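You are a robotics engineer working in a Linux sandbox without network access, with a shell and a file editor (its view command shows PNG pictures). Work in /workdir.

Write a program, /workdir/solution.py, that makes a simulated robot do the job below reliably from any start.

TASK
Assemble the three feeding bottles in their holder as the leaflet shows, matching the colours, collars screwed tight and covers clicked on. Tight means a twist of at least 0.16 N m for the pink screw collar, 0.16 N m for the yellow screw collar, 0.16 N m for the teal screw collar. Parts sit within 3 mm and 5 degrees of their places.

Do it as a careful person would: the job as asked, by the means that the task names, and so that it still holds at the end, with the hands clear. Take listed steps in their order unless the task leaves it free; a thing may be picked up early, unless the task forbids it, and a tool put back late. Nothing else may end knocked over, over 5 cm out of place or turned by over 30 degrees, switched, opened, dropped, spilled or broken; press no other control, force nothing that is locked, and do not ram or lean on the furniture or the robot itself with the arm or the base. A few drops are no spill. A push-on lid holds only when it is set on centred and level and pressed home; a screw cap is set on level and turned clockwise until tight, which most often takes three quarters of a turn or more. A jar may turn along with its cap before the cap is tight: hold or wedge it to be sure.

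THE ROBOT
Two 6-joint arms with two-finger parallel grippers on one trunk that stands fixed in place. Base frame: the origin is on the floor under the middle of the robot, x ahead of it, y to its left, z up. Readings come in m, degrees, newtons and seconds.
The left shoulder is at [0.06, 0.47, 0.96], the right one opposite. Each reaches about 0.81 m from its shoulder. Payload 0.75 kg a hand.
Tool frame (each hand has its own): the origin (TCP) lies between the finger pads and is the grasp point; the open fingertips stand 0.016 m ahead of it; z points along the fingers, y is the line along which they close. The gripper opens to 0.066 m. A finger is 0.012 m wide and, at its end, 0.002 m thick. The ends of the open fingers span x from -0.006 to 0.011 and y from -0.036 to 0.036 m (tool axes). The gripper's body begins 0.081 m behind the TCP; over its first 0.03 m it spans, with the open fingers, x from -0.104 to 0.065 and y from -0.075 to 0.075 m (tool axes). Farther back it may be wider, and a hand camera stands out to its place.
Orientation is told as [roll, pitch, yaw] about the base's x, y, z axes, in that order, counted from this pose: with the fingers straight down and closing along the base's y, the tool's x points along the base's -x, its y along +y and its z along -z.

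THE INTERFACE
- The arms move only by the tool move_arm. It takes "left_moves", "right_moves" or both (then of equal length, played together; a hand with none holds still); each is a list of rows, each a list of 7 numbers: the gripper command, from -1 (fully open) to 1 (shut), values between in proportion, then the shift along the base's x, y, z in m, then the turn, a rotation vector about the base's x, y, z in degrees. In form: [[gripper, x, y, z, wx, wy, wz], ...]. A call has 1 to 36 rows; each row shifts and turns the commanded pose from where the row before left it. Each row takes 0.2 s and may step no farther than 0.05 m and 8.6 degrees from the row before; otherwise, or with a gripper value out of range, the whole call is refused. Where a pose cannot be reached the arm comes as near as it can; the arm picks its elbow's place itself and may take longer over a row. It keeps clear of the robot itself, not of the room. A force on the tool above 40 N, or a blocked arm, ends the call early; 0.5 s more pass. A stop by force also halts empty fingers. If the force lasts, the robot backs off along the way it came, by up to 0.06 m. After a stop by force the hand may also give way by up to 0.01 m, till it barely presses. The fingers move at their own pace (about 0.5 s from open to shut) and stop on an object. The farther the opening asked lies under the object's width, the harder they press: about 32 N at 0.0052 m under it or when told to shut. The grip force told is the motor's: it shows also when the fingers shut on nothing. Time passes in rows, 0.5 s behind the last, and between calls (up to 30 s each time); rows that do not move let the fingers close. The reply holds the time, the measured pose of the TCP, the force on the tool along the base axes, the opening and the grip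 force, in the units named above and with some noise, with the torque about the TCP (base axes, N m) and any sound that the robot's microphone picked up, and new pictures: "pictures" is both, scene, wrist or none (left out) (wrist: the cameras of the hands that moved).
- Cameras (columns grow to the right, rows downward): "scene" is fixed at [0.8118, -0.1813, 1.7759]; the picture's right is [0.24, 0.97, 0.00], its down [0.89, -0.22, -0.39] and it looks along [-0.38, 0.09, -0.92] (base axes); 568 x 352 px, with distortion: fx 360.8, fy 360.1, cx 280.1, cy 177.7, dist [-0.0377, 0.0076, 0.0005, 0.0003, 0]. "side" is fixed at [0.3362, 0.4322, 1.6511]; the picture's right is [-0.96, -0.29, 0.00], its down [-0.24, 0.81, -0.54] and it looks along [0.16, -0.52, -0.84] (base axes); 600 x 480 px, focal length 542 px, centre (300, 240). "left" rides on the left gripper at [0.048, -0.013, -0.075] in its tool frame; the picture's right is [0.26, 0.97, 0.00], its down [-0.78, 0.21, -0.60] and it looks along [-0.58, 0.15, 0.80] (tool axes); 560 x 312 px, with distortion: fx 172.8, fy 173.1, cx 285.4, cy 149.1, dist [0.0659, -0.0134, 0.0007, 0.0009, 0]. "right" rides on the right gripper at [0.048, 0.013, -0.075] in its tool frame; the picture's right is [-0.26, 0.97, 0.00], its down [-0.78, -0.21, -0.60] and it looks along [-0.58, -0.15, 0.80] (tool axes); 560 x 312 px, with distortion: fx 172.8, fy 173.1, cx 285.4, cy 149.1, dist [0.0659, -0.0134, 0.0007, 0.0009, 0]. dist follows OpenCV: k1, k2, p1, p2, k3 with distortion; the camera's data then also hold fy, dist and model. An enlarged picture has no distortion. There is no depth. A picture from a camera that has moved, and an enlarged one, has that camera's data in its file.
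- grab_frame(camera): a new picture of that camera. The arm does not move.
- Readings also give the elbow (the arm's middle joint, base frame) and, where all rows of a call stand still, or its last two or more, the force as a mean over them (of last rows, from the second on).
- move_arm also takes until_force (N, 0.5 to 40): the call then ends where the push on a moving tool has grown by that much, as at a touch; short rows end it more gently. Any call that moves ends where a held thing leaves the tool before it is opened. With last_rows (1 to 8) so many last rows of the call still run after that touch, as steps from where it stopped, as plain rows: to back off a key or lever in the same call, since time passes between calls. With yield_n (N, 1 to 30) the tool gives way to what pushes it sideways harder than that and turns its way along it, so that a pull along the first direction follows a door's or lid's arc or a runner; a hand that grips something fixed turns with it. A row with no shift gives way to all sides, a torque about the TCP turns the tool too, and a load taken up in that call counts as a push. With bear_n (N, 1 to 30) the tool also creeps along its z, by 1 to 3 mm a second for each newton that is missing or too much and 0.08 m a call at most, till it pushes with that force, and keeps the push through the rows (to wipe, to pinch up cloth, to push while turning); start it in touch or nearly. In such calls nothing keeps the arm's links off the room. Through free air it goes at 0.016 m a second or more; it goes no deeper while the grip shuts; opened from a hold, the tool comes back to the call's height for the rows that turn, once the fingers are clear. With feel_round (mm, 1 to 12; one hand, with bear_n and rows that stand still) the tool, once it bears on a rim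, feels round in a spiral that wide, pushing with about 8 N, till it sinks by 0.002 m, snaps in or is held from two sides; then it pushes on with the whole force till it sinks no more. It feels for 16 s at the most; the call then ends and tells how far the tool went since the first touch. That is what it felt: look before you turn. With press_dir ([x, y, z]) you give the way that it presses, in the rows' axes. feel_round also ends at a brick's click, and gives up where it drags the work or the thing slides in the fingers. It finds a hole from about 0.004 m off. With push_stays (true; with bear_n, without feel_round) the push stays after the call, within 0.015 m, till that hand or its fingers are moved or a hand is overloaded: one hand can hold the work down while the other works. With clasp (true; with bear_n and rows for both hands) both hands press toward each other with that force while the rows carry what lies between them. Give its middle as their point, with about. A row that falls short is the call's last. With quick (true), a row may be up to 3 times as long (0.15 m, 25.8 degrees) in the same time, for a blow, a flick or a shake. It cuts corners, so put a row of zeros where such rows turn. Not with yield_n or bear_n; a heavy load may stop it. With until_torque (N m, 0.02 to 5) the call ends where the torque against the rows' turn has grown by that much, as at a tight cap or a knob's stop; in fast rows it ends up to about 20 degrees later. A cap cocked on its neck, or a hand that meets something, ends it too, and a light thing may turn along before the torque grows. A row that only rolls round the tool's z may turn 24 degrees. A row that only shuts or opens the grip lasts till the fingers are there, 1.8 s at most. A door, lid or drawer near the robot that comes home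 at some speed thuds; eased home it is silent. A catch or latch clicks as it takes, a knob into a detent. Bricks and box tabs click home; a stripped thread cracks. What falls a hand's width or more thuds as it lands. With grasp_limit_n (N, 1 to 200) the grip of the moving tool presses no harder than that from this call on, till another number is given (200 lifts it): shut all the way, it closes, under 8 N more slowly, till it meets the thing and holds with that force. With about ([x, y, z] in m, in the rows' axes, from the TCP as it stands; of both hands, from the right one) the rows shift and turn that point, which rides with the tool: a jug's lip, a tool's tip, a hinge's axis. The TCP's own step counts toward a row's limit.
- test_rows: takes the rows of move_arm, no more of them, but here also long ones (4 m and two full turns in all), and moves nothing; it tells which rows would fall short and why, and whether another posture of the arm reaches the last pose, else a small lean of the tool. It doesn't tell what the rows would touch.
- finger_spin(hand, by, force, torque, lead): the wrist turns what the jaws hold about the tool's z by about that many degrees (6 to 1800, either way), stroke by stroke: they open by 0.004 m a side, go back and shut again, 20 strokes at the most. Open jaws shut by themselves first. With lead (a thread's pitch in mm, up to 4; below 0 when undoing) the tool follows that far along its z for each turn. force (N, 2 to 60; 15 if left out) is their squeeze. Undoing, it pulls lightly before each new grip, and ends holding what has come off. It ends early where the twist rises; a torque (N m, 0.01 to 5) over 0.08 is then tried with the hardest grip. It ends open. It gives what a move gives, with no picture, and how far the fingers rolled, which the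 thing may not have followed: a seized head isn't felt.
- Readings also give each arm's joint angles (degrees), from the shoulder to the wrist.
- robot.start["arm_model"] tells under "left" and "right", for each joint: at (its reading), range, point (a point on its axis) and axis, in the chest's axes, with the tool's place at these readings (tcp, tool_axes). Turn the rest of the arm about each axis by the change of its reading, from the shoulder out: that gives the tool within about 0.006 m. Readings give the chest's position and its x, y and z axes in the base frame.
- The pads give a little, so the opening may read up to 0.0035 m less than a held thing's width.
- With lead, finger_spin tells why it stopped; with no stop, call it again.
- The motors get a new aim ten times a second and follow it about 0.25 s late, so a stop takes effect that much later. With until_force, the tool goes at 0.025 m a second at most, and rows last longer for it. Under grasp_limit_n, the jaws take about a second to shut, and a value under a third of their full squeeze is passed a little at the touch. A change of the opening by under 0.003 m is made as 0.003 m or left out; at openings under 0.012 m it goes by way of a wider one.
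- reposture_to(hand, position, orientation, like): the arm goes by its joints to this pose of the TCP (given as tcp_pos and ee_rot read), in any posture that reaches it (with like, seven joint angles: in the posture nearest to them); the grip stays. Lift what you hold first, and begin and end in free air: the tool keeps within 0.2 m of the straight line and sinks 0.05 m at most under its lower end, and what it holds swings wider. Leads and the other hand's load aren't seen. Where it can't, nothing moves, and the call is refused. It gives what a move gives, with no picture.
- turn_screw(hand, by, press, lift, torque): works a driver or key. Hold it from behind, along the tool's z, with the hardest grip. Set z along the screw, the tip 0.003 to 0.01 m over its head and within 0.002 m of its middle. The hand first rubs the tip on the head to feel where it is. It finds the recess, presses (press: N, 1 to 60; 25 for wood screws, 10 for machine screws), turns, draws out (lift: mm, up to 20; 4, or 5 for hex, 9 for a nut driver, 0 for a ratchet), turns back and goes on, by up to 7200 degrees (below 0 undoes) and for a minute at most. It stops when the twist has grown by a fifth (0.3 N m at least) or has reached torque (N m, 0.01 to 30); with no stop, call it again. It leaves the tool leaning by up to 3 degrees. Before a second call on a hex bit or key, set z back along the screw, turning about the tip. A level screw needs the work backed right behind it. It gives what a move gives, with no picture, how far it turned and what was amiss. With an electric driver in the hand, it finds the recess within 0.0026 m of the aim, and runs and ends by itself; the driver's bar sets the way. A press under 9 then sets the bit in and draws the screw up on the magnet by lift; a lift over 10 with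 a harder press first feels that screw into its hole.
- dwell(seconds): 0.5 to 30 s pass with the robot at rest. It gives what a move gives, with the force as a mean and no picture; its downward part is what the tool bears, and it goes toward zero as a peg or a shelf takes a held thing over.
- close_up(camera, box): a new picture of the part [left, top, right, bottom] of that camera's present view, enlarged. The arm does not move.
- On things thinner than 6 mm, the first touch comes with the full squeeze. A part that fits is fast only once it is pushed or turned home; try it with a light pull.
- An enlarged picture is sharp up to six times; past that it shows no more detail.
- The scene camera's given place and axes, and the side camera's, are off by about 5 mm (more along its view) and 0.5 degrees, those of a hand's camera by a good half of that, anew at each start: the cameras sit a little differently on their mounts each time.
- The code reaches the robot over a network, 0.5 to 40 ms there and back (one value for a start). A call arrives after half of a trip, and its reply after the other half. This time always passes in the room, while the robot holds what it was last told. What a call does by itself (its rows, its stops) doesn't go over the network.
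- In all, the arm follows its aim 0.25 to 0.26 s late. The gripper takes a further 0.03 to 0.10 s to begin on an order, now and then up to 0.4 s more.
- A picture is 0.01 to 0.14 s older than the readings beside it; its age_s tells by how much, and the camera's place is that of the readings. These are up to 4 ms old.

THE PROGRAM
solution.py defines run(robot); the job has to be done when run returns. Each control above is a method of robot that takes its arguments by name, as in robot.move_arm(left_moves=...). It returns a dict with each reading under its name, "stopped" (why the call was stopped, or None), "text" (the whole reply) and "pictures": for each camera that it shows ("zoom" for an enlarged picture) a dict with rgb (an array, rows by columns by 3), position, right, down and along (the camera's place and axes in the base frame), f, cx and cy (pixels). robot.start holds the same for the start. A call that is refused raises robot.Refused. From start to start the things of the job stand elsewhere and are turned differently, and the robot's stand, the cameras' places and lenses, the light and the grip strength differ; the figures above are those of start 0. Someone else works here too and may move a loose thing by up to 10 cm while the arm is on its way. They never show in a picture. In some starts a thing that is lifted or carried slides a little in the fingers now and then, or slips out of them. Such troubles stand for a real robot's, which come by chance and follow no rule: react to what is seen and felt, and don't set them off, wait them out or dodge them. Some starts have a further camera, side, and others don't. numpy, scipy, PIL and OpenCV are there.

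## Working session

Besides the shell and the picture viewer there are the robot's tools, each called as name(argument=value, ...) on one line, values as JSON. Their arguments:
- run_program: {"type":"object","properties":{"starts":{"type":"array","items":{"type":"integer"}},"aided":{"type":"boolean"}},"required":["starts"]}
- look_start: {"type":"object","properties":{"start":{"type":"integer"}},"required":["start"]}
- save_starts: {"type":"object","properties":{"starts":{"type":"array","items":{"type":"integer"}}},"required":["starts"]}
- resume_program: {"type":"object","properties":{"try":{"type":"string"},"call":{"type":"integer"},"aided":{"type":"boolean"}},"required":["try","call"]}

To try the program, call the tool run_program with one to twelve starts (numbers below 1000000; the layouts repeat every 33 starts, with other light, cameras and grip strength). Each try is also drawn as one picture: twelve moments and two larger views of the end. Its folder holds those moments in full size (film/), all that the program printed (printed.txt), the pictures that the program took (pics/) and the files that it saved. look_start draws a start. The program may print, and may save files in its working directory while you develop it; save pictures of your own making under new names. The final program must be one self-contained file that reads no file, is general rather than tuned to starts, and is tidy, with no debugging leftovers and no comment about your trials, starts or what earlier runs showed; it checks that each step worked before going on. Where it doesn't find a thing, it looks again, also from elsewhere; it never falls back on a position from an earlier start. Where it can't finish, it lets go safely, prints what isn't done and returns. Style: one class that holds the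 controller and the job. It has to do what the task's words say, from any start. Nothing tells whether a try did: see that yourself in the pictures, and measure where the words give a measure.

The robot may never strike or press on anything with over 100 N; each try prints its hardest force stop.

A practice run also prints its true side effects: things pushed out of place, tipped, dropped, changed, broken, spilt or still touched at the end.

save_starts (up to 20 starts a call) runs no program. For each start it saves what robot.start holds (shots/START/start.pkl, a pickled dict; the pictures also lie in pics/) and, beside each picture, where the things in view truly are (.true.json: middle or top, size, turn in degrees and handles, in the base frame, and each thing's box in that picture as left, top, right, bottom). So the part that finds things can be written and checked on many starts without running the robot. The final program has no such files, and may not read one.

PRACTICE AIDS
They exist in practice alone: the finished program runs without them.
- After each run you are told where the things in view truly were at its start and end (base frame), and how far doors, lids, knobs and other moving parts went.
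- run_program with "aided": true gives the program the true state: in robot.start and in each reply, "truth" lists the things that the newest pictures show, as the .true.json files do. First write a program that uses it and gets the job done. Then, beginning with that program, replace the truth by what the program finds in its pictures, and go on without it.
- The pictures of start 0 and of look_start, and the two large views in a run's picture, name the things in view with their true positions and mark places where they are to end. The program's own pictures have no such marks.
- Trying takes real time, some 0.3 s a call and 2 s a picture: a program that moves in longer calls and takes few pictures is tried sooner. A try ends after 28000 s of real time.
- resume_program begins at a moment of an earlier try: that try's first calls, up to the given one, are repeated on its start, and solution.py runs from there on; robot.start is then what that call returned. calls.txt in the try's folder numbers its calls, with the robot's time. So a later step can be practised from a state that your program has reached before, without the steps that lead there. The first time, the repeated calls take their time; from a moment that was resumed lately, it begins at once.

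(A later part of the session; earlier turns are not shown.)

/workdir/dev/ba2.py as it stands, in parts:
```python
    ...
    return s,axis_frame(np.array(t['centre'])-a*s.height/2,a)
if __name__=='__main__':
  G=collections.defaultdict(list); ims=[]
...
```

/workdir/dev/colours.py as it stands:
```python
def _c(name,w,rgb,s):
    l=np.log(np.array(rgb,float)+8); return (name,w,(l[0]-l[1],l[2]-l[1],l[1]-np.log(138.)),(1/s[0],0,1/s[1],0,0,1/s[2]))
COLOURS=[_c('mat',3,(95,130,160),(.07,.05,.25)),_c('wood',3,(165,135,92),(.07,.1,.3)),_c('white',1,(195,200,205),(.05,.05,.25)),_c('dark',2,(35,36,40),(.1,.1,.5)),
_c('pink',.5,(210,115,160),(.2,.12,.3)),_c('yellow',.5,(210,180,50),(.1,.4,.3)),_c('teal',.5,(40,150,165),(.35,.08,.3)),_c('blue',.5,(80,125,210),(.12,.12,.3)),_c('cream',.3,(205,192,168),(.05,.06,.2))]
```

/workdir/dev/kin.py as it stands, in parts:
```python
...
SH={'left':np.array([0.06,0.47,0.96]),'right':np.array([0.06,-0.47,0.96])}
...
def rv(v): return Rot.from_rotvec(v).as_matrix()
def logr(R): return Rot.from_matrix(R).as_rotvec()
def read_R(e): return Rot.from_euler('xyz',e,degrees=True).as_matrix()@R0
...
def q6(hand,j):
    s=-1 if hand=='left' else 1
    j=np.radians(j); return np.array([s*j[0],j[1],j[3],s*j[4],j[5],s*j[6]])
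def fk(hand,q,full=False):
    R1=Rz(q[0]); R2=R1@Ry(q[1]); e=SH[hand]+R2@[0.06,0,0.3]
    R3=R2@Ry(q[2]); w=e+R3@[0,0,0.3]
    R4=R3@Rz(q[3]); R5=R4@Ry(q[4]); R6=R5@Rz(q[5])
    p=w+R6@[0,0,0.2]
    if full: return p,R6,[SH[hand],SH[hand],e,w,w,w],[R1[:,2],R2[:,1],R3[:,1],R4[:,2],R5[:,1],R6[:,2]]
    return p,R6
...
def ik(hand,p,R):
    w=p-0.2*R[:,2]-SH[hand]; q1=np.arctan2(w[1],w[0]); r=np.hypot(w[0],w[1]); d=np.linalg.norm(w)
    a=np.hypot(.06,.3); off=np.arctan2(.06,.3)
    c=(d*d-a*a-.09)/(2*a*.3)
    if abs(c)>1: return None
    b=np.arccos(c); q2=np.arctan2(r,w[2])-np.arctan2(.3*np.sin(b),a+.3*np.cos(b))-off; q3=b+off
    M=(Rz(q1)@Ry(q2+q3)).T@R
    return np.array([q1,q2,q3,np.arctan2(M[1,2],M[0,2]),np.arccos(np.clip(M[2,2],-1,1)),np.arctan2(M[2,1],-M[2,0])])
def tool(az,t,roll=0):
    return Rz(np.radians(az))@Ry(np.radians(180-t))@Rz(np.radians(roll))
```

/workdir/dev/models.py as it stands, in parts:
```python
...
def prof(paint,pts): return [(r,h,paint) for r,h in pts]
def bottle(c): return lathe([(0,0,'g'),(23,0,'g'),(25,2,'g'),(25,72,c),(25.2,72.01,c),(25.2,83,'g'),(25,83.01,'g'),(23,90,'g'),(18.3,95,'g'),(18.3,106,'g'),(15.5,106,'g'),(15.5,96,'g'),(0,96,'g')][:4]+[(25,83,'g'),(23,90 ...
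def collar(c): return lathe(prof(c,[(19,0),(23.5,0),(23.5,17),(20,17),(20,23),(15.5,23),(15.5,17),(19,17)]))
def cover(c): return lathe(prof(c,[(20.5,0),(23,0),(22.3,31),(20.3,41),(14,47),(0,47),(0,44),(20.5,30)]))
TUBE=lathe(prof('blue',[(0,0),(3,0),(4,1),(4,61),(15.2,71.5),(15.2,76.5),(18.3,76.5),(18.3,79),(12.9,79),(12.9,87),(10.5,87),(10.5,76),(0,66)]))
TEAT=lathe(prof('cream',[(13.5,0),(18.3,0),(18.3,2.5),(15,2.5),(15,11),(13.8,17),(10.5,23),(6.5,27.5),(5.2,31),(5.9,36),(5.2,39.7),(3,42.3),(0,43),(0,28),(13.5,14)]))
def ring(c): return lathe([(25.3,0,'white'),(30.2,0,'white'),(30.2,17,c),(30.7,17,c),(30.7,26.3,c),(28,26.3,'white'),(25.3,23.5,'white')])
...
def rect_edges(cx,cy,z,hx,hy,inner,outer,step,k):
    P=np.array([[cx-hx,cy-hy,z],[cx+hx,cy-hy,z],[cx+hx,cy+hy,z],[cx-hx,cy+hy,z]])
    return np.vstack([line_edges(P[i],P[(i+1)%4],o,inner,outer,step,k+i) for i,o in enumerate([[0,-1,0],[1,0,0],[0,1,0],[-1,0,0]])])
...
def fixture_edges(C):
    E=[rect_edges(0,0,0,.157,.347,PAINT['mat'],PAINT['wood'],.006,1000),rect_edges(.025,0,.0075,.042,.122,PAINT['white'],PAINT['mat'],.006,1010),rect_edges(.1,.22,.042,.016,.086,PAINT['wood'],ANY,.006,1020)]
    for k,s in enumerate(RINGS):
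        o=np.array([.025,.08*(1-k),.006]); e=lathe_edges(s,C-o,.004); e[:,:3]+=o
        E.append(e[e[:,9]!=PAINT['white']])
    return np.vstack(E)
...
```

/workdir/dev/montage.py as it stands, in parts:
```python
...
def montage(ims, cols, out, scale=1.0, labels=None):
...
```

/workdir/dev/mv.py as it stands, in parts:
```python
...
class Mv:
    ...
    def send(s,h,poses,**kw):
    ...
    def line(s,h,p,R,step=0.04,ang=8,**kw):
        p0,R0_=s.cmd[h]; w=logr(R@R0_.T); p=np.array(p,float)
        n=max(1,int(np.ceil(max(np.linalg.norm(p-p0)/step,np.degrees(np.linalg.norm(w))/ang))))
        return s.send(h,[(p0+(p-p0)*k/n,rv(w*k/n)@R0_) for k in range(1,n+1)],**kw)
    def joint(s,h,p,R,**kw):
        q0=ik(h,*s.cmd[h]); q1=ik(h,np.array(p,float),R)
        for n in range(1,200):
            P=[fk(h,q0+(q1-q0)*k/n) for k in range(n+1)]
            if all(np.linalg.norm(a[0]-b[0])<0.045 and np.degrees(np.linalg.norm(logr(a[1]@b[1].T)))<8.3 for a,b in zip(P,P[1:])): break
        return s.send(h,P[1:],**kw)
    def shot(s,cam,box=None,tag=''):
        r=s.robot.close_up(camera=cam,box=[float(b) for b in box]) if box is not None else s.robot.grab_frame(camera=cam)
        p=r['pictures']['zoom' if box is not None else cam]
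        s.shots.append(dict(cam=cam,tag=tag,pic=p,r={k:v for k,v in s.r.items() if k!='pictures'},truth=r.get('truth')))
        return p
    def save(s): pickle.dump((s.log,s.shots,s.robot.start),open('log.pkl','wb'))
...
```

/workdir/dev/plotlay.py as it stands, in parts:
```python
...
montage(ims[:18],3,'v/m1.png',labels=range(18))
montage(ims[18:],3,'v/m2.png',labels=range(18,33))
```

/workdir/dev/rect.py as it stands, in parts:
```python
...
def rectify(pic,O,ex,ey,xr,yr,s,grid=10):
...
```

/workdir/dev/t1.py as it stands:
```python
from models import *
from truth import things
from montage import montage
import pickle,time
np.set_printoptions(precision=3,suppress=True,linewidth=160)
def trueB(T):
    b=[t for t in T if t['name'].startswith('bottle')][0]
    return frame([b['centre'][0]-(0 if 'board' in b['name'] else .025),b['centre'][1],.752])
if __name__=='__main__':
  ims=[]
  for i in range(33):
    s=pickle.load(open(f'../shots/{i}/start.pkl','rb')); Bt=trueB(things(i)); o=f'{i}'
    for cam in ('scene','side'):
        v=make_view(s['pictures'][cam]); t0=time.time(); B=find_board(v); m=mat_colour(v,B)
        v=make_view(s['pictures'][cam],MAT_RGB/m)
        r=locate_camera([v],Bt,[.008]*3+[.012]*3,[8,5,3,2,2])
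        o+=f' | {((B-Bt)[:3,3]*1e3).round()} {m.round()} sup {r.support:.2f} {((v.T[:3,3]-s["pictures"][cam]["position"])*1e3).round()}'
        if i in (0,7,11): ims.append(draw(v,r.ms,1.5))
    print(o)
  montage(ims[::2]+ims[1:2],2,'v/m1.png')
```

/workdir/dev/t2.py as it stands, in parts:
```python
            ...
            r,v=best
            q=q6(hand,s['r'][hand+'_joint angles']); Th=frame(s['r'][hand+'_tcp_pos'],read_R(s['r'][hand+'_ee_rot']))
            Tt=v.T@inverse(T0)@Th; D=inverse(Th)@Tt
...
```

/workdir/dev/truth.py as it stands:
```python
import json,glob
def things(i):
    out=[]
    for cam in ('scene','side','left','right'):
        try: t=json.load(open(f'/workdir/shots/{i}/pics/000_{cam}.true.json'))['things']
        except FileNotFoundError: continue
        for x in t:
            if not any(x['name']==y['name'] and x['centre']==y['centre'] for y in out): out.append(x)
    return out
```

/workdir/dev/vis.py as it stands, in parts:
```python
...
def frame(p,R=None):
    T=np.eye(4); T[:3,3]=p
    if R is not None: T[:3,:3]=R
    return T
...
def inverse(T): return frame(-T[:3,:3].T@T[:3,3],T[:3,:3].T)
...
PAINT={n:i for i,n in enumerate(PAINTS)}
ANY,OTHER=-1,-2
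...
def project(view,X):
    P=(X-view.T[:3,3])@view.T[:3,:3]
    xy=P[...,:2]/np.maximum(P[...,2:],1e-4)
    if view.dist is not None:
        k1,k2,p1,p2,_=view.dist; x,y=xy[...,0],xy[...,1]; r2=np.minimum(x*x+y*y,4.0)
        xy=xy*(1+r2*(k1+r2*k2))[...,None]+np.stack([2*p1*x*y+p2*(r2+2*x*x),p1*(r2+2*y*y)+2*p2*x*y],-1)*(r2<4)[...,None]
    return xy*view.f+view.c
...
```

View /workdir/dev/v/m1.png

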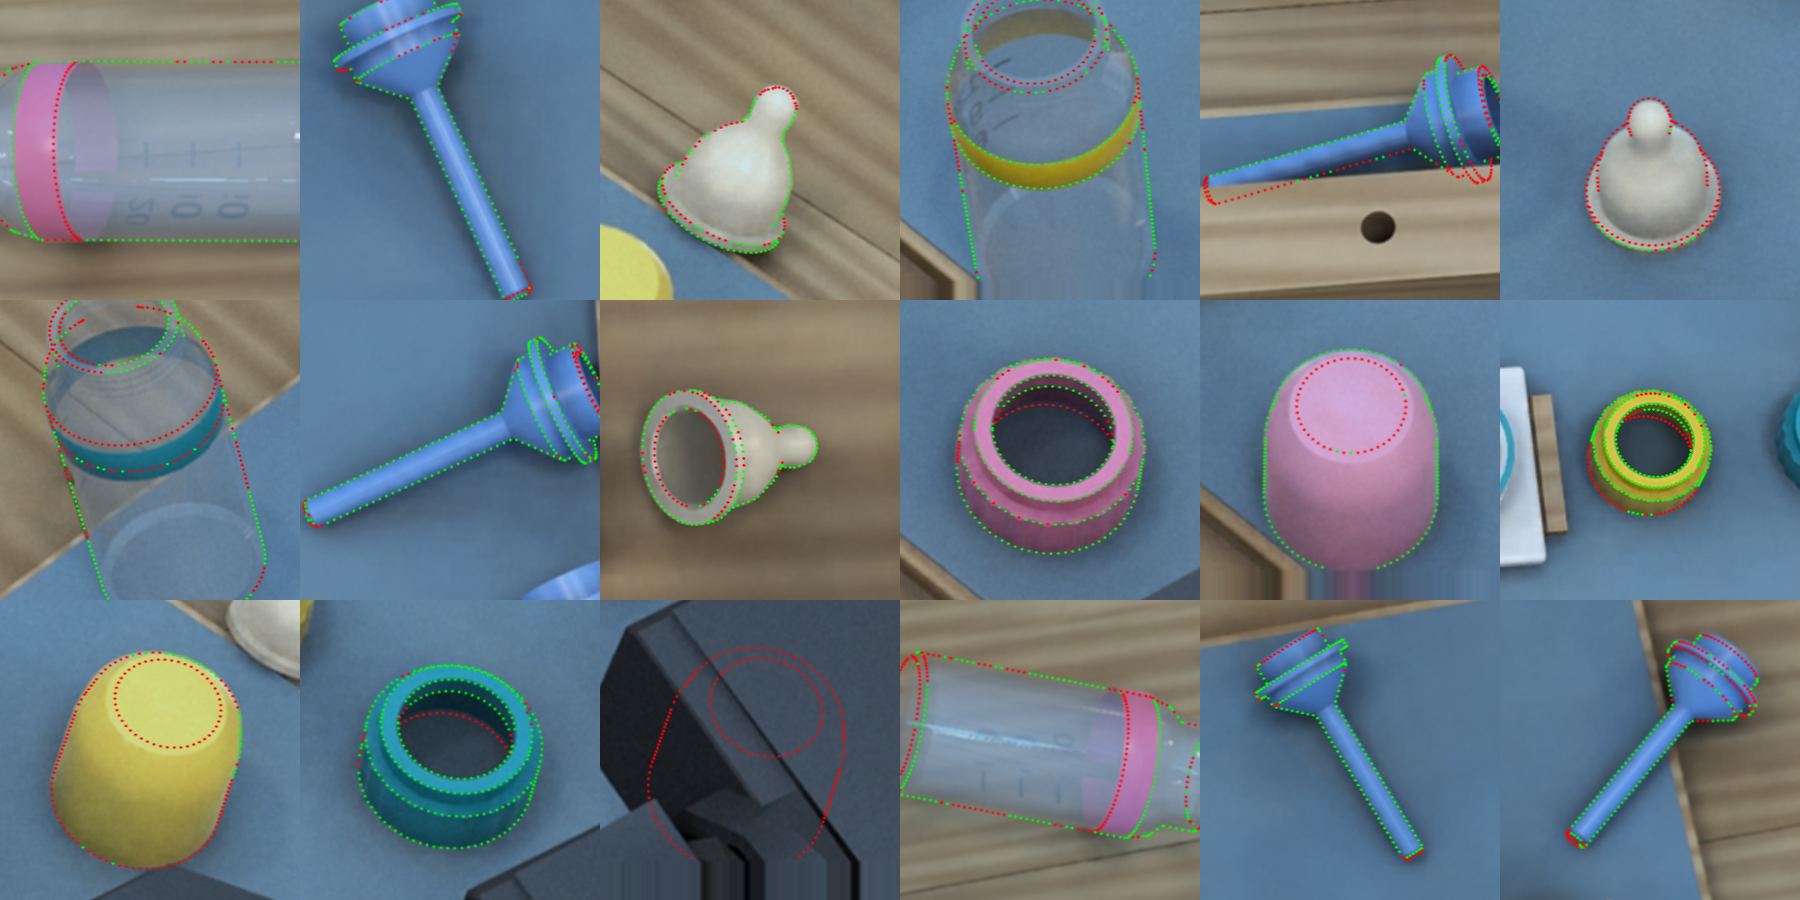

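```bash
cd /workdir/dev; python3 - <<'E'
s=open('models.py').read()
s=s.replace("rect_edges(0,0,0,.157,.347","rect_edges(0,0,-.0008,.1568,.347")
s=s.replace(",rect_edges(.1,.22,.042,.016,.086,PAINT['wood'],ANY,.006,1020)]","]")
s=s.replace("(25,72,c),(25.2,72.01,c),(25.2,83,'g'),(25,83.01,'g'),(23,90,'g'),(18.3,95,'g'),(18.3,106,'g'),(15.5,106,'g'),(15.5,96,'g'),(0,96,'g')][:4]+[(25,83,'g'),(23,90,'g'),(18.3,95,'g'),(18.3,106,'g'),(15.5,106,'g'),(15.5,96,'g'),(0,96,'g')]","(25,70,c),(25.1,82,'g'),(23,89,'g'),(18.7,95,'g'),(18.7,106,'g'),(15.6,106,'g'),(15.6,96,'g'),(0,96,'g')]")
s=s.replace("(0,0,'g'),(23,0,'g'),(25,2,'g')","(0,0,'g'),(22.5,0,'g'),(24.8,2,'g')")
s=s.replace("[(19,0),(23.5,0),(23.5,17),(20,17),(20,23),(15.5,23),(15.5,17),(19,17)]","[(19.7,0),(23.6,0),(23.6,17),(20,17),(20,23),(15.75,23),(15.75,16.7),(19.7,16.7)]")
s=s.replace("[(20.5,0),(23,0),(22.3,31),(20.3,41),(14,47),(0,47)","[(20.5,0),(23.1,0),(22.5,31),(20.6,41),(15.9,47),(0,47)")
s=s.replace("[(0,0),(3,0),(4,1),(4,61),(15.2,71.5),(15.2,76.5),(18.3,76.5),(18.3,79),(12.9,79),(12.9,87),(10.5,87),(10.5,76),(0,66)]","[(0,0),(2.8,0),(3.9,1.2),(3.9,61),(15.2,71.2),(15.2,76.2),(18.1,76.2),(18.1,78.8),(12.8,78.8),(12.8,87.2),(9.8,87.2),(9.8,76),(0,66)]")
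s=s.replace("(18.3,0),(18.3,2.5),(15,2.5),(15,11),(13.8,17)","(18.3,0),(18.3,2.5),(15.1,2.5),(15.1,11),(14,17)")
open('models.py','w').write(s)
E
python3 t2.py > /dev/null; cat > t3.py <<'E'
from t1 import *
from kin import *
from scipy.optimize import least_squares
cal=pickle.load(open('cal1.pkl','rb'))
def grav(hand,q):
    p,R,P,A=fk(hand,q,True); pts=[(P[1]+P[2])/2,(P[2]+P[3])/2,P[3]+R[:,2]*.08]; m=[.8,.7,.8]; first=[1,3,6]
    return np.array([sum(mm*A[j]@np.cross(x-P[j],[0,0,-9.8]) for x,mm,f in zip(pts,m,first) if j<=f) for j in range(6)])
for (st,hand),D in cal.items():
  for name,pr in (('offs',[1,1,0,0,0]),('+base',[1,1,1,0,0]),('+grav',[1,1,0,1,0]),('+toolrot',[1,1,0,0,1]),('all',[1,1,1,1,1])):
    sig=np.r_[[.05*pr[0]]*6,[.003*pr[1]]*3,[.006*pr[1]]*3,[.01*pr[2]]*3,[.01*pr[3]]*6,[.05*pr[4]]*3]+1e-9
    def res(z,show=False):
        x=z*sig; o=[]
        for q,Th,Tt,n,r,M in D:
            p,R=fk(hand,q+x[:6]+x[15:21]*grav(hand,q)); p0,R0_=fk(hand,q)
            T=frame(p+x[12:15],R@rv(x[21:24]))@inverse(frame(p0,R0_))@Th@M@frame(x[6:9],rv(x[9:12])); Tc=Tt@M
            o.append(np.r_[(T-Tc)[:3,3]/.001,logr(T[:3,:3]@Tc[:3,:3].T)/.003])
        o=np.array(o)
        if show: print(st,hand,name,'rms mm',o[:,:3].std(0).round(1),'deg',np.degrees(o[:,3:].std(0)*.003).round(2),'dq',np.degrees(x[:6]).round(1),'cam',(x[6:9]*1e3).round(1),np.degrees(x[9:12]).round(1),*(['base',(x[12:15]*1e3).round(1)] if pr[2] else []),*(['g',np.degrees(x[15:21]).round(2)] if pr[3] else []))
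        return np.r_[o.ravel(),z]
    res(least_squares(res,np.zeros(24),loss='soft_l1').x,True)
E
python3 t3.py
```

```text
5 left offs rms mm [1.8 1.6 2.4] deg [0.27 0.38 0.14] dq [ 0.2 -0.1 -0.3 -0.5  0.5 -3.2] cam [ 1.8 -3.6 -4.1] [0.3 0.1 0. ]
5 left +base rms mm [1.5 1.4 2. ] deg [0.27 0.37 0.1 ] dq [ 0.3  0.5 -1.2 -0.5  0.7 -3.2] cam [ 1.2 -1.6 -2.9] [0.4 0.1 0. ] base [-4.6  4.  -0.8]
5 left +grav rms mm [1.8 1.7 2.4] deg [0.25 0.37 0.12] dq [ 0.2 -0.3  0.1 -0.5  0.5 -3.3] cam [ 1.8 -3.7 -3.9] [0.2 0.1 0. ] g [ 0.    0.02 -0.11  0.42  0.7  -0.  ]
5 left +toolrot rms mm [1.8 1.6 2.4] deg [0.27 0.38 0.14] dq [ 0.2 -0.1 -0.3 -0.5  0.5 -1.6] cam [ 1.9 -4.  -4.1] [ 0.1  0.  -0. ]
5 left all rms mm [1.5 1.4 2. ] deg [0.24 0.35 0.1 ] dq [ 0.3  0.7 -0.  -0.5  0.6 -1.6] cam [ 1.3 -2.3 -2.7] [ 0.  0. -0.] base [-4.6  4.5 -0.3] g [-0.   -0.01 -0.39  0.2   0.8   0.  ]
5 right offs rms mm [0.8 1.8 1.1] deg [0.09 0.16 0.27] dq [ 0.4 -0.2 -0.3 -0.2  0.5  1. ] cam [ 0.3 -1.3 -5.5] [-0.2 -0.1 -0. ]
5 right +base rms mm [0.6 1.  0.9] deg [0.12 0.16 0.23] dq [ 0.1  0.3 -1.3 -0.2  0.9  0.8] cam [-0.1 -0.2 -5.2] [-0.2 -0.   0. ] base [-4.5 -1.4 -2.3]
5 right +grav rms mm [0.8 1.8 1.1] deg [0.08 0.14 0.25] dq [ 0.4 -0.2  0.4 -0.2  0.5  1. ] cam [ 0.3 -1.3 -5.3] [-0.2 -0.1 -0. ] g [-0.   -0.   -0.23  0.72  0.39 -0.  ]
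5 right +toolrot rms mm [0.8 1.8 1.1] deg [0.09 0.16 0.27] dq [ 0.4 -0.2 -0.3 -0.2  0.5  0.5] cam [ 0.2 -0.9 -5.5] [ 0.  0. -0.]
5 right all rms mm [0.6 1.  0.7] deg [0.11 0.11 0.23] dq [ 0.2  0.9 -0.7 -0.2  0.8  0.5] cam [-0.2  0.4 -5.1] [-0. -0.  0.] base [-4.8 -2.1 -1.9] g [-0.   -0.07 -0.21  0.45  0.02  0.  ]
4 left offs rms mm [0.8 0.9 0.8] deg [0.1  0.13 0.12] dq [ 0.9  0.1 -0.3 -2.   0.7 -0.8] cam [-2.4  1.3 -1.3] [0.4 0.  0. ]
4 left +base rms mm [0.6 0.4 0.8] deg [0.1  0.11 0.12] dq [ 0.6 -0.2  0.3 -2.   0.4 -1.1] cam [-3.1 -0.1 -1. ] [0.3 0.  0. ] base [4.3 1.  1.9]
4 left +grav rms mm [0.8 0.9 0.8] deg [0.1  0.13 0.12] dq [ 0.9  0.2  0.1 -2.   0.7 -0.8] cam [-2.4  1.3 -1.3] [0.4 0.  0. ] g [-0.   -0.01 -0.1   0.09  0.17  0.  ]
4 left +toolrot rms mm [0.8 0.9 0.8] deg [0.1  0.13 0.12] dq [ 0.9  0.1 -0.3 -2.   0.7 -0.4] cam [-2.3  0.6 -1.3] [-0. -0. -0.]
4 left all rms mm [0.6 0.4 0.8] deg [0.09 0.1  0.12] dq [ 0.6 -0.4  0.7 -2.   0.4 -0.6] cam [-3.  -0.8 -0.9] [ 0. -0. -0.] base [4.5 0.7 1.6] g [-0.    0.02 -0.08  0.16  0.29 -0.  ]
4 right offs rms mm [1.3 0.9 1. ] deg [0.09 0.16 0.23] dq [-1.1  0.1 -0.1  3.3  0.2 -2.4] cam [0.1 3.9 2.6] [ 0.4 -0.1 -0.1]
4 right +base rms mm [1.1 0.7 0.9] deg [0.11 0.15 0.22] dq [-0.9  0.1 -0.6  3.3  0.6 -2.3] cam [0.3 5.6 0.9] [ 0.4 -0.2 -0.2] base [ 0.2 -1.3 -4.7]
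4 right +grav rms mm [1.2 0.8 0.9] deg [0.1  0.16 0.24] dq [-1.1  0.4 -0.7  3.3  0.2 -2.4] cam [0.  4.3 2.2] [ 0.4 -0.1 -0.1] g [-0.   -0.04  0.19  0.05 -0.47 -0.  ]
4 right +toolrot rms mm [1.3 0.9 1. ] deg [0.1  0.16 0.23] dq [-1.1  0.1 -0.1  3.3  0.2 -1.2] cam [-0.1  3.2  2.6] [-0.  0. -0.]
4 right all rms mm [1.  0.6 0.9] deg [0.11 0.15 0.22] dq [-0.9  0.6 -1.3  3.3  0.6 -1.1] cam [0.  5.1 0.8] [-0.  0. -0.] base [-0.4 -1.6 -4.1] g [-0.   -0.05  0.21  0.01 -0.48 -0.  ]
```

```bash
cd /workdir
cat > solution.py <<'E'
import sys, os, time
sys.path.insert(0,'/workdir/dev')
from mv import *
def run(robot):
    m=Mv(robot); t0=time.time()
    T=robot.start['truth']
    b=[t for t in T if t['name'].startswith('bottle')][0]
    B=np.array(b['centre'])-([0,0,0] if 'board' in b['name'] else [0.025,0,0]); B[2]=.752
    park=lambda h,sg: m.joint(h,*fk(h,np.radians([sg*45,-35,128,0,80,0])))
    park('left',1); park('right',-1)
    for cam in ('scene','side'):
        p=m.shot(cam,tag='full'); h,w=p['rgb'].shape[:2]
        for t in T:
            if t['name'].startswith('bottle') or (cam=='side' and t['tilt']<5): continue
            u,v=project(p,t['centre'])
            if 0<u<w and 0<v<h: m.shot(cam,[max(0,u-w/10),max(0,v-h/10),min(w,u+w/10),min(h,v+h/10)],t['name'])
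        uv=project(p,B+np.array([[x,y,0] for x in(-.22,.32) for y in(-.55,.48)]))
        lo=np.clip(uv.min(0),0,[w,h]); hi=np.clip(uv.max(0),0,[w,h])
        for u in np.linspace(lo[0],hi[0]-w/3,int(np.ceil((hi[0]-lo[0])/(w/3.3)))):
            for v in np.linspace(lo[1],hi[1]-h/3,int(np.ceil((hi[1]-lo[1])/(h/3.3)))):
                if cam=='scene': m.shot(cam,[max(u,0),max(v,0),u+w/3,v+h/3],'tile')
    for hand,sg in (('left',1),('right',-1)):
        for dx,dy,z,t,daz,roll in [(-.1,.2,.99,0,0,0),(-.12,.08,.96,10,-30,-50),(-.1,.1,.95,35,20,40),(-.05,.15,.96,40,-20,160),(0,.05,.96,50,15,150),(-.1,.22,.97,20,35,70),(-.12,.1,.95,35,-25,-140),(-.15,.05,.95,25,0,0)]:
            p=B+[dx,sg*dy,0]; p[2]=z; azs=np.degrees(np.arctan2(*(p-SH[hand])[1::-1])); R=tool(azs+sg*daz,t,sg*roll)
            while True:
                q=ik(hand,p,R)
                if q is not None and q[2]>.6: break
                p[:2]+=.02*(SH[hand]-p)[:2]
            m.joint(hand,p,R); m.shot(hand,tag='cal')
        m.shot(hand,[0,0,560,312],'calzoom')
        for g in (-1,-.5,0,.6):
            m.grip[hand]=g; m.line(hand,*m.cmd[hand]); m.shot(hand,[190,80,380,186],'finger')
        m.grip[hand]=-1
        q0=ik(hand,*m.cmd[hand]); q=q0.copy(); m.log.append('dead')
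        for d in [.5]*6+[-.5]*9+[.3]*10:
            q=q+np.radians(d)*np.array([1,-1,1,1,-1,1]); m.send(hand,[fk(hand,q)])
        m.log.append('end')
        if hand=='left':
          for roll in (0,90):
            p=np.array([.45,.1,1.05]); m.joint(hand,p,tool(-30,85,roll))
            pic=m.shots[0]['pic']; u,v=project(pic,p-.09*tool(-30,85)[:,2]); h,w=pic['rgb'].shape[:2]
            m.shot('scene',[max(0,u-w/6),max(0,v-h/6),min(w,u+w/6),min(h,v+h/6)],'grip')
        park(hand,sg)
    m.save()
E
```

```text
(no output)
```

run_program(starts=[33,36,46,62,63,43], aided=true)

```text
start 33: the program ran to its end; ended at 134 s after 144 calls; force stops 0; side effects: none; picture: runs/006_start33/film.png
truly, at the start (base frame, m): pink feeding bottle middle [0.514, 0.23, 0.805], turned -21.0 degrees; blue vent tube middle [0.674, 0.195, 0.764], turned -158.0 degrees; silicone teat middle [0.438, -0.015, 0.773], turned -78.0 degrees; yellow feeding bottle middle [0.418, 0.116, 0.805], turned -31.0 degrees; blue vent tube middle [0.606, 0.09, 0.785], turned 143.0 degrees; silicone teat middle [0.4, -0.497, 0.751], turned 68.0 degrees; teal feeding bottle middle [0.404, 0.217, 0.805], turned -62.0 degrees; blue vent tube middle [0.568, 0.149, 0.764], turned 117.0 degrees; silicone teat middle [0.397, -0.222, 0.773], turned 15.0 degrees; pink screw collar middle [0.489, -0.336, 0.763], turned -130.0 degrees; pink teat cover middle [0.408, -0.384, 0.776], turned -176.0 degrees; yellow screw collar middle [0.669, -0.337, 0.763], turned 111.0 degrees; yellow teat cover middle [0.668, -0.464, 0.77], turned 97.0 degrees; teal screw collar middle [0.509, -0.422, 0.763], turned 75.0 degrees; teal teat cover middle [0.572, -0.273, 0.776], turned 46.0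 degrees; bottle work board middle [0.535, -0.095, 0.767], turned -90.0 degrees
truly, at the end (base frame, m): pink feeding bottle middle [0.514, 0.23, 0.805], turned -21.0 degrees; blue vent tube middle [0.674, 0.195, 0.764], turned -158.0 degrees; silicone teat middle [0.438, -0.015, 0.773], turned -78.0 degrees; yellow feeding bottle middle [0.418, 0.116, 0.805], turned -31.0 degrees; blue vent tube middle [0.606, 0.09, 0.785], turned 143.0 degrees; silicone teat middle [0.4, -0.497, 0.751], turned 68.0 degrees; teal feeding bottle middle [0.404, 0.217, 0.805], turned -62.0 degrees; blue vent tube middle [0.568, 0.149, 0.764], turned 117.0 degrees; silicone teat middle [0.397, -0.222, 0.773], turned 15.0 degrees; pink screw collar middle [0.489, -0.336, 0.763], turned -130.0 degrees; pink teat cover middle [0.408, -0.384, 0.776], turned -176.0 degrees; yellow screw collar middle [0.669, -0.337, 0.763], turned 111.0 degrees; yellow teat cover middle [0.668, -0.464, 0.77], turned 97.0 degrees; teal screw collar middle [0.509, -0.422, 0.763], turned 75.0 degrees; teal teat cover middle [0.572, -0.273, 0.776], turned 46.0 degrees

start 36: the program ran to its end; ended at 136 s after 142 calls; force stops 0; side effects: none; picture: runs/006_start36/film.png
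truly, at the start (base frame, m): pink feeding bottle middle [0.459, 0.297, 0.805], turned -79.0 degrees; blue vent tube middle [0.56, 0.292, 0.757], turned -164.0 degrees; silicone teat middle [0.317, -0.206, 0.773], turned -23.0 degrees; yellow feeding bottle middle [0.333, -0.022, 0.805], turned -20.0 degrees; blue vent tube middle [0.356, 0.097, 0.764], turned -118.0 degrees; silicone teat middle [0.321, -0.271, 0.773], turned -144.0 degrees; teal feeding bottle middle [0.674, 0.209, 0.765], turned 88.0 degrees; blue vent tube middle [0.339, 0.172, 0.764], turned -62.0 degrees; silicone teat middle [0.319, -0.448, 0.751], turned -162.0 degrees; pink screw collar middle [0.471, -0.369, 0.763], turned -90.0 degrees; pink teat cover middle [0.562, -0.29, 0.776], turned 130.0 degrees; yellow screw collar middle [0.46, -0.213, 0.763], turned -90.0 degrees; yellow teat cover middle [0.389, -0.31, 0.776], turned 101.0 degrees; teal screw collar middle [0.398, -0.41, 0.759], turned 72.0 degrees; teal teat cover middle [0.545, -0.213, 0.776], turned -90.0 degrees; bottle work board middle [0.435, -0.045, 0.767], turned -90.0 degrees
truly, at the end (base frame, m): pink feeding bottle middle [0.459, 0.297, 0.805], turned -79.0 degrees; blue vent tube middle [0.56, 0.292, 0.757], turned -164.0 degrees; silicone teat middle [0.317, -0.206, 0.773], turned -23.0 degrees; yellow feeding bottle middle [0.333, -0.022, 0.805], turned -20.0 degrees; blue vent tube middle [0.356, 0.097, 0.764], turned -118.0 degrees; silicone teat middle [0.321, -0.271, 0.773], turned -144.0 degrees; teal feeding bottle middle [0.674, 0.209, 0.765], turned 88.0 degrees; blue vent tube middle [0.339, 0.172, 0.764], turned -62.0 degrees; silicone teat middle [0.319, -0.448, 0.751], turned -162.0 degrees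; pink screw collar middle [0.471, -0.369, 0.763], turned -90.0 degrees; pink teat cover middle [0.562, -0.29, 0.776], turned 130.0 degrees; yellow screw collar middle [0.46, -0.213, 0.763], turned -90.0 degrees; yellow teat cover middle [0.389, -0.31, 0.776], turned 101.0 degrees; teal screw collar middle [0.398, -0.41, 0.759], turned 72.0 degrees; teal teat cover middle [0.545, -0.213, 0.776], turned -90.0 degrees

start 46: the program ran to its end; ended at 140 s after 138 calls; force stops 0; side effects: none; picture: runs/006_start46/film.png
truly, at the start (base frame, m): pink feeding bottle middle [0.439, 0.209, 0.805], turned 169.0 degrees; blue vent tube middle [0.388, 0.082, 0.757], turned 98.0 degrees; silicone teat middle [0.399, -0.089, 0.773], turned -136.0 degrees; yellow feeding bottle middle [0.595, 0.303, 0.805], turned -5.0 degrees; blue vent tube middle [0.406, 0.045, 0.764], turned -33.0 degrees; silicone teat middle [0.617, -0.449, 0.751], turned -170.0 degrees; teal feeding bottle middle [0.424, 0.388, 0.765], turned 180.0 degrees; blue vent tube middle [0.571, 0.183, 0.764], turned -169.0 degrees; silicone teat middle [0.417, -0.44, 0.751], turned -68.0 degrees; pink screw collar middle [0.544, -0.362, 0.763], turned 24.0 degrees; pink teat cover middle [0.625, -0.299, 0.776], turned -145.0 degrees; yellow screw collar middle [0.434, -0.183, 0.763], turned 56.0 degrees; yellow teat cover middle [0.544, -0.244, 0.776], turned 160.0 degrees; teal screw collar middle [0.399, -0.261, 0.763], turned -16.0 degrees; teal teat cover middle [0.697, -0.394, 0.77], turned -161.0 degrees; bottle holder middle [0.56, -0.045, 0.768], turned -90.0 degrees
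truly, at the end (base frame, m): pink feeding bottle middle [0.439, 0.209, 0.805], turned 169.0 degrees; blue vent tube middle [0.388, 0.082, 0.757], turned 98.0 degrees; silicone teat middle [0.399, -0.089, 0.773], turned -136.0 degrees; yellow feeding bottle middle [0.595, 0.303, 0.805], turned -5.0 degrees; blue vent tube middle [0.406, 0.045, 0.764], turned -33.0 degrees; silicone teat middle [0.617, -0.449, 0.751], turned -170.0 degrees; teal feeding bottle middle [0.424, 0.388, 0.765], turned 180.0 degrees; blue vent tube middle [0.571, 0.183, 0.764], turned -169.0 degrees; silicone teat middle [0.417, -0.44, 0.751], turned -68.0 degrees; pink screw collar middle [0.544, -0.362, 0.763], turned 24.0 degrees; pink teat cover middle [0.625, -0.299, 0.776], turned -145.0 degrees; yellow screw collar middle [0.434, -0.183, 0.763], turned 56.0 degrees; yellow teat cover middle [0.544, -0.244, 0.776], turned 160.0 degrees; teal screw collar middle [0.399, -0.261, 0.763], turned -16.0 degrees; teal teat cover middle [0.697, -0.394, 0.77], turned -161.0 degrees

start 62: the program ran to its end; ended at 136 s after 137 calls; force stops 0; side effects: none; picture: runs/006_start62/film.png
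truly, at the start (base frame, m): pink feeding bottle middle [0.367, -0.02, 0.805], turned 126.0 degrees; blue vent tube middle [0.605, 0.165, 0.795], turned -148.0 degrees; silicone teat middle [0.433, -0.201, 0.773], turned 99.0 degrees; yellow feeding bottle middle [0.363, -0.159, 0.805], turned 138.0 degrees; blue vent tube middle [0.47, 0.193, 0.764], turned -77.0 degrees; silicone teat middle [0.4, -0.306, 0.773], turned -132.0 degrees; teal feeding bottle middle [0.524, 0.285, 0.805], turned -165.0 degrees; blue vent tube middle [0.393, 0.297, 0.757], turned -133.0 degrees; silicone teat middle [0.389, -0.37, 0.773], turned 41.0 degrees; pink screw collar middle [0.52, -0.357, 0.763], turned 16.0 degrees; pink teat cover middle [0.622, -0.281, 0.776], turned -90.0 degrees; yellow screw collar middle [0.51, -0.213, 0.763], turned -90.0 degrees; yellow teat cover middle [0.641, -0.404, 0.77], turned 41.0 degrees; teal screw collar middle [0.51, -0.29, 0.763], turned -90.0 degrees; teal teat cover middle [0.595, -0.213, 0.776], turned -90.0 degrees; bottle holder middle [0.51, -0.045, 0.768], turned -90.0 degrees
truly, at the end (base frame, m): pink feeding bottle middle [0.367, -0.02, 0.805], turned 126.0 degrees; blue vent tube middle [0.605, 0.165, 0.795], turned -148.0 degrees; silicone teat middle [0.433, -0.201, 0.773], turned 99.0 degrees; yellow feeding bottle middle [0.363, -0.159, 0.805], turned 138.0 degrees; blue vent tube middle [0.47, 0.193, 0.764], turned -77.0 degrees; silicone teat middle [0.4, -0.306, 0.773], turned -132.0 degrees; teal feeding bottle middle [0.524, 0.285, 0.805], turned -165.0 degrees; blue vent tube middle [0.393, 0.297, 0.757], turned -133.0 degrees; silicone teat middle [0.389, -0.37, 0.773], turned 41.0 degrees; pink screw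 collar middle [0.52, -0.357, 0.763], turned 16.0 degrees; pink teat cover middle [0.622, -0.281, 0.776], turned -90.0 degrees; yellow screw collar middle [0.51, -0.213, 0.763], turned -90.0 degrees; yellow teat cover middle [0.641, -0.404, 0.77], turned 41.0 degrees; teal screw collar middle [0.51, -0.29, 0.763], turned -90.0 degrees; teal teat cover middle [0.595, -0.213, 0.776], turned -90.0 degrees

start 63: the program ran to its end; ended at 139 s after 139 calls; force stops 0; side effects: none; picture: runs/006_start63/film.png
truly, at the start (base frame, m): pink feeding bottle middle [0.487, 0.272, 0.805], turned -145.0 degrees; blue vent tube middle [0.513, 0.362, 0.764], turned 175.0 degrees; silicone teat middle [0.346, -0.115, 0.773], turned -53.0 degrees; yellow feeding bottle middle [0.28, 0.023, 0.805], turned -104.0 degrees; blue vent tube middle [0.333, 0.152, 0.764], turned -177.0 degrees; silicone teat middle [0.526, -0.18, 0.773], turned -98.0 degrees; teal feeding bottle middle [0.296, 0.346, 0.805], turned -55.0 degrees; blue vent tube middle [0.62, 0.213, 0.752], turned -13.0 degrees; silicone teat middle [0.384, -0.231, 0.773], turned -60.0 degrees; pink screw collar middle [0.473, -0.305, 0.76], turned 127.0 degrees; pink teat cover middle [0.455, -0.185, 0.776], turned -36.0 degrees; yellow screw collar middle [0.61, -0.23, 0.759], turned -141.0 degrees; yellow teat cover middle [0.542, -0.314, 0.77], turned -176.0 degrees; teal screw collar middle [0.308, -0.292, 0.763], turned 29.0 degrees; teal teat cover middle [0.463, -0.108, 0.776], turned 94.0 degrees; bottle holder middle [0.46, 0.055, 0.768], turned -90.0 degrees
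truly, at the end (base frame, m): pink feeding bottle middle [0.487, 0.272, 0.805], turned -145.0 degrees; blue vent tube middle [0.513, 0.362, 0.764], turned 175.0 degrees; silicone teat middle [0.346, -0.115, 0.773], turned -53.0 degrees; yellow feeding bottle middle [0.28, 0.023, 0.805], turned -104.0 degrees; blue vent tube middle [0.333, 0.152, 0.764], turned -177.0 degrees; silicone teat middle [0.526, -0.18, 0.773], turned -98.0 degrees; teal feeding bottle middle [0.296, 0.346, 0.805], turned -55.0 degrees; blue vent tube middle [0.62, 0.213, 0.752], turned -13.0 degrees; silicone teat middle [0.384, -0.231, 0.773], turned -60.0 degrees; pink screw collar middle [0.473, -0.305, 0.76], turned 127.0 degrees; pink teat cover middle [0.455, -0.185, 0.776], turned -36.0 degrees; yellow screw collar middle [0.61, -0.23, 0.759], turned -141.0 degrees; yellow teat cover middle [0.542, -0.314, 0.77], turned -176.0 degrees; teal screw collar middle [0.308, -0.292, 0.763], turned 29.0 degrees; teal teat cover middle [0.463, -0.108, 0.776], turned 94.0 degrees

start 43: the program ran to its end; ended at 137 s after 143 calls; force stops 0; side effects: none; picture: runs/006_start43/film.png
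truly, at the start (base frame, m): pink feeding bottle middle [0.429, 0.264, 0.805], turned -93.0 degrees; blue vent tube middle [0.367, 0.258, 0.764], turned 180.0 degrees; silicone teat middle [0.294, -0.066, 0.773], turned 56.0 degrees; yellow feeding bottle middle [0.321, 0.198, 0.805], turned -19.0 degrees; blue vent tube middle [0.32, 0.13, 0.764], turned 97.0 degrees; silicone teat middle [0.38, -0.415, 0.767], turned -34.0 degrees; teal feeding bottle middle [0.669, 0.361, 0.765], turned 91.0 degrees; blue vent tube middle [0.314, 0.011, 0.764], turned 179.0 degrees; silicone teat middle [0.296, -0.261, 0.773], turned -47.0 degrees; pink screw collar middle [0.396, -0.327, 0.763], turned -67.0 degrees; pink teat cover middle [0.615, -0.356, 0.77], turned 6.0 degrees; yellow screw collar middle [0.459, -0.405, 0.76], turned 166.0 degrees; yellow teat cover middle [0.457, -0.207, 0.776], turned -86.0 degrees; teal screw collar middle [0.31, -0.333, 0.763], turned 159.0 degrees; teal teat cover middle [0.572, -0.22, 0.776], turned -38.0 degrees; bottle holder middle [0.46, -0.045, 0.768], turned -90.0 degrees
truly, at the end (base frame, m): pink feeding bottle middle [0.429, 0.264, 0.805], turned -93.0 degrees; blue vent tube middle [0.367, 0.258, 0.764], turned 180.0 degrees; silicone teat middle [0.294, -0.066, 0.773], turned 56.0 degrees; yellow feeding bottle middle [0.321, 0.198, 0.805], turned -19.0 degrees; blue vent tube middle [0.32, 0.13, 0.764], turned 97.0 degrees; silicone teat middle [0.38, -0.415, 0.767], turned -34.0 degrees; teal feeding bottle middle [0.669, 0.361, 0.765], turned 91.0 degrees; blue vent tube middle [0.314, 0.011, 0.764], turned 179.0 degrees; silicone teat middle [0.296, -0.261, 0.773], turned -47.0 degrees; pink screw collar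 middle [0.396, -0.327, 0.763], turned -67.0 degrees; pink teat cover middle [0.615, -0.356, 0.77], turned 6.0 degrees; yellow screw collar middle [0.459, -0.405, 0.76], turned 166.0 degrees; yellow teat cover middle [0.457, -0.207, 0.776], turned -86.0 degrees; teal screw collar middle [0.31, -0.333, 0.763], turned 159.0 degrees; teal teat cover middle [0.572, -0.22, 0.776], turned -38.0 degrees
```

```bash
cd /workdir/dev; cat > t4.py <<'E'
from ba2 import *
from kin import *
STS=(33,36,46,62,63,43)
def load(st): return pickle.load(open(f'../runs/006_start{st}/log.pkl','rb'))
if __name__=='__main__':
  from rect import rectify
  G=[];F=[]
  for st in STS:
    log,shots,start=load(st); i=0
    while 'dead' in log[i:]:
        a=log.index('dead',i); b=log.index('end',a); i=b; L=log[a-1:a]+log[a+1:b]; h=L[0][0]
        qc=np.degrees([ik(h,*l[1]) for l in L]); qr=np.degrees([q6(h,l[2][h+'_joint angles']) for l in L]); e=(qc-qr)*[1,-1,1,1,-1,1]
        print(st,h[0],qc[0].round(),'width',(e[5:7].mean(0)-e[13:16].mean(0)).round(2),(e[-3:].mean(0)-e[13:16].mean(0)).round(2))
        if st==33 and h=='left': print((e-e.mean(0)).round(1).T)
    for s in shots:
        if s['tag']=='grip' and st in (36,62):
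            p=np.array(s['r']['left_tcp_pos']); R=read_R(s['r']['left_ee_rot']); k=1 if abs(R[2,1])<.5 else 0
            G.append(rectify(s['pic'],p,R[:,2],R[:,k],(-260,40),(-125,110),3))
        if s['tag']=='finger' and st==36: F.append(s['pic']['rgb'][:,:,::-1].copy())
  montage(G,2,'v/m1.png'); montage(F,4,'v/m2.png',.8)
E
python3 t4.py
```

```text
33 l [-58.  36.  60.   0.  58.   0.] width [0.25 2.47 0.72 0.38 0.35 0.37] [0.37 2.63 1.43 0.27 0.9  0.4 ]
[[-0.2  0.   0.1  0.   0.   0.1  0.  -0.3 -0.4 -0.3 -0.1  0.  -0.1 -0.2 -0.2 -0.2  0.   0.1  0.1  0.1  0.1  0.   0.1  0.1  0.2  0.2]
 [-0.9 -0.3  0.2  0.7  1.1  1.   1.2  0.6  0.1 -0.4 -0.8 -1.  -0.9 -1.3 -1.4 -1.4 -1.  -0.7 -0.4 -0.1  0.2  0.5  0.8  1.1  1.3  1.4]
 [-0.1  0.4  0.9  0.8  0.4 -0.2  0.1 -0.3 -0.4 -0.5 -0.2 -0.5 -0.1 -0.5 -0.9 -0.9 -0.6 -0.3 -0.1  0.1  0.3  0.4  0.7  0.9  0.5  0.6]
 [ 0.1  0.1 -0.1  0.1  0.4  0.   0.3 -0.2  0.   0.  -0.5 -0.4 -0.2 -0.1 -0.1 -0.5  0.  -0.1  0.1  0.   0.   0.   0.2  0.1  0.   0. ]
 [-0.1  0.4  0.6  0.5  0.2 -0.2 -0.1 -0.3 -0.2 -0.4 -0.  -0.2  0.1 -0.3 -0.6 -0.6 -0.2  0.1 -0.  -0.   0.3  0.3  0.6  0.6  0.4  0.2]
 [ 0.2  0.1  0.1  0.1 -0.   0.2 -0.  -0.3 -0.5 -0.3 -0.  -0.1 -0.1 -0.3 -0.3 -0.2 -0.1  0.1  0.4  0.4  0.5  0.5 -0.  -0.   0.2  0.2]]
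33 r [ 45.   8. 106.   0.  42.   0.] width [0.27 1.88 0.92 0.37 0.28 0.13] [0.27 1.83 0.93 0.27 0.37 0.3 ]
36 l [-64.  18.  91.  -0.  46.   0.] width [ 0.38  2.45  1.3   0.73  0.43 -0.05] [ 0.37  2.47  1.2   0.8   0.33 -0.23]
36 r [ 59.   4. 111.   0.  41.  -0.] width [ 0.2   2.    1.03  0.73  0.48 -0.02] [ 0.1   2.07  1.33  0.63  0.53 -0.23]
46 l [-55.  27.  76.  -0.  52.  -0.] width [ 0.2   2.37  1.25  0.9   0.37 -0.12] [ 0.23  2.37  1.23  0.77  0.47 -0.03]
46 r [49. 14. 97. -0. 44.  0.] width [0.32 2.08 0.82 0.22 0.4  0.28] [ 0.2   1.97  0.5   0.43 -0.07  0.23]
62 l [-59.  22.  84.   0.  49.  -0.] width [0.28 2.42 1.27 0.63 0.6  0.23] [0.13 2.3  1.03 0.8  0.5  0.03]
62 r [ 54.   9. 104.   0.  42.   0.] width [0.28 2.05 0.95 0.55 0.37 0.12] [ 0.3   1.93  0.9   0.5   0.53 -0.  ]
63 l [-58.   2. 113.   0.  40.   0.] width [ 0.27  1.88  1.13  0.73  1.03 -0.18] [ 0.2   1.87  0.83  0.57  0.6  -0.17]
63 r [65. 19. 89. -0. 47.  0.] width [0.27 2.23 0.88 0.35 0.6  0.32] [0.3  2.3  1.   0.3  0.63 0.33]
43 l [-64.  18.  91.  -0.  46.   0.] width [ 0.1   2.6   1.22  0.55  0.6  -0.08] [-0.13  2.53  0.9   0.73  0.47 -0.4 ]
43 r [ 59.   4. 111.   0.  41.  -0.] width [ 0.15  1.75  0.52  0.37  0.48 -0.1 ] [0.17 1.83 0.93 0.37 0.7  0.  ]
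```

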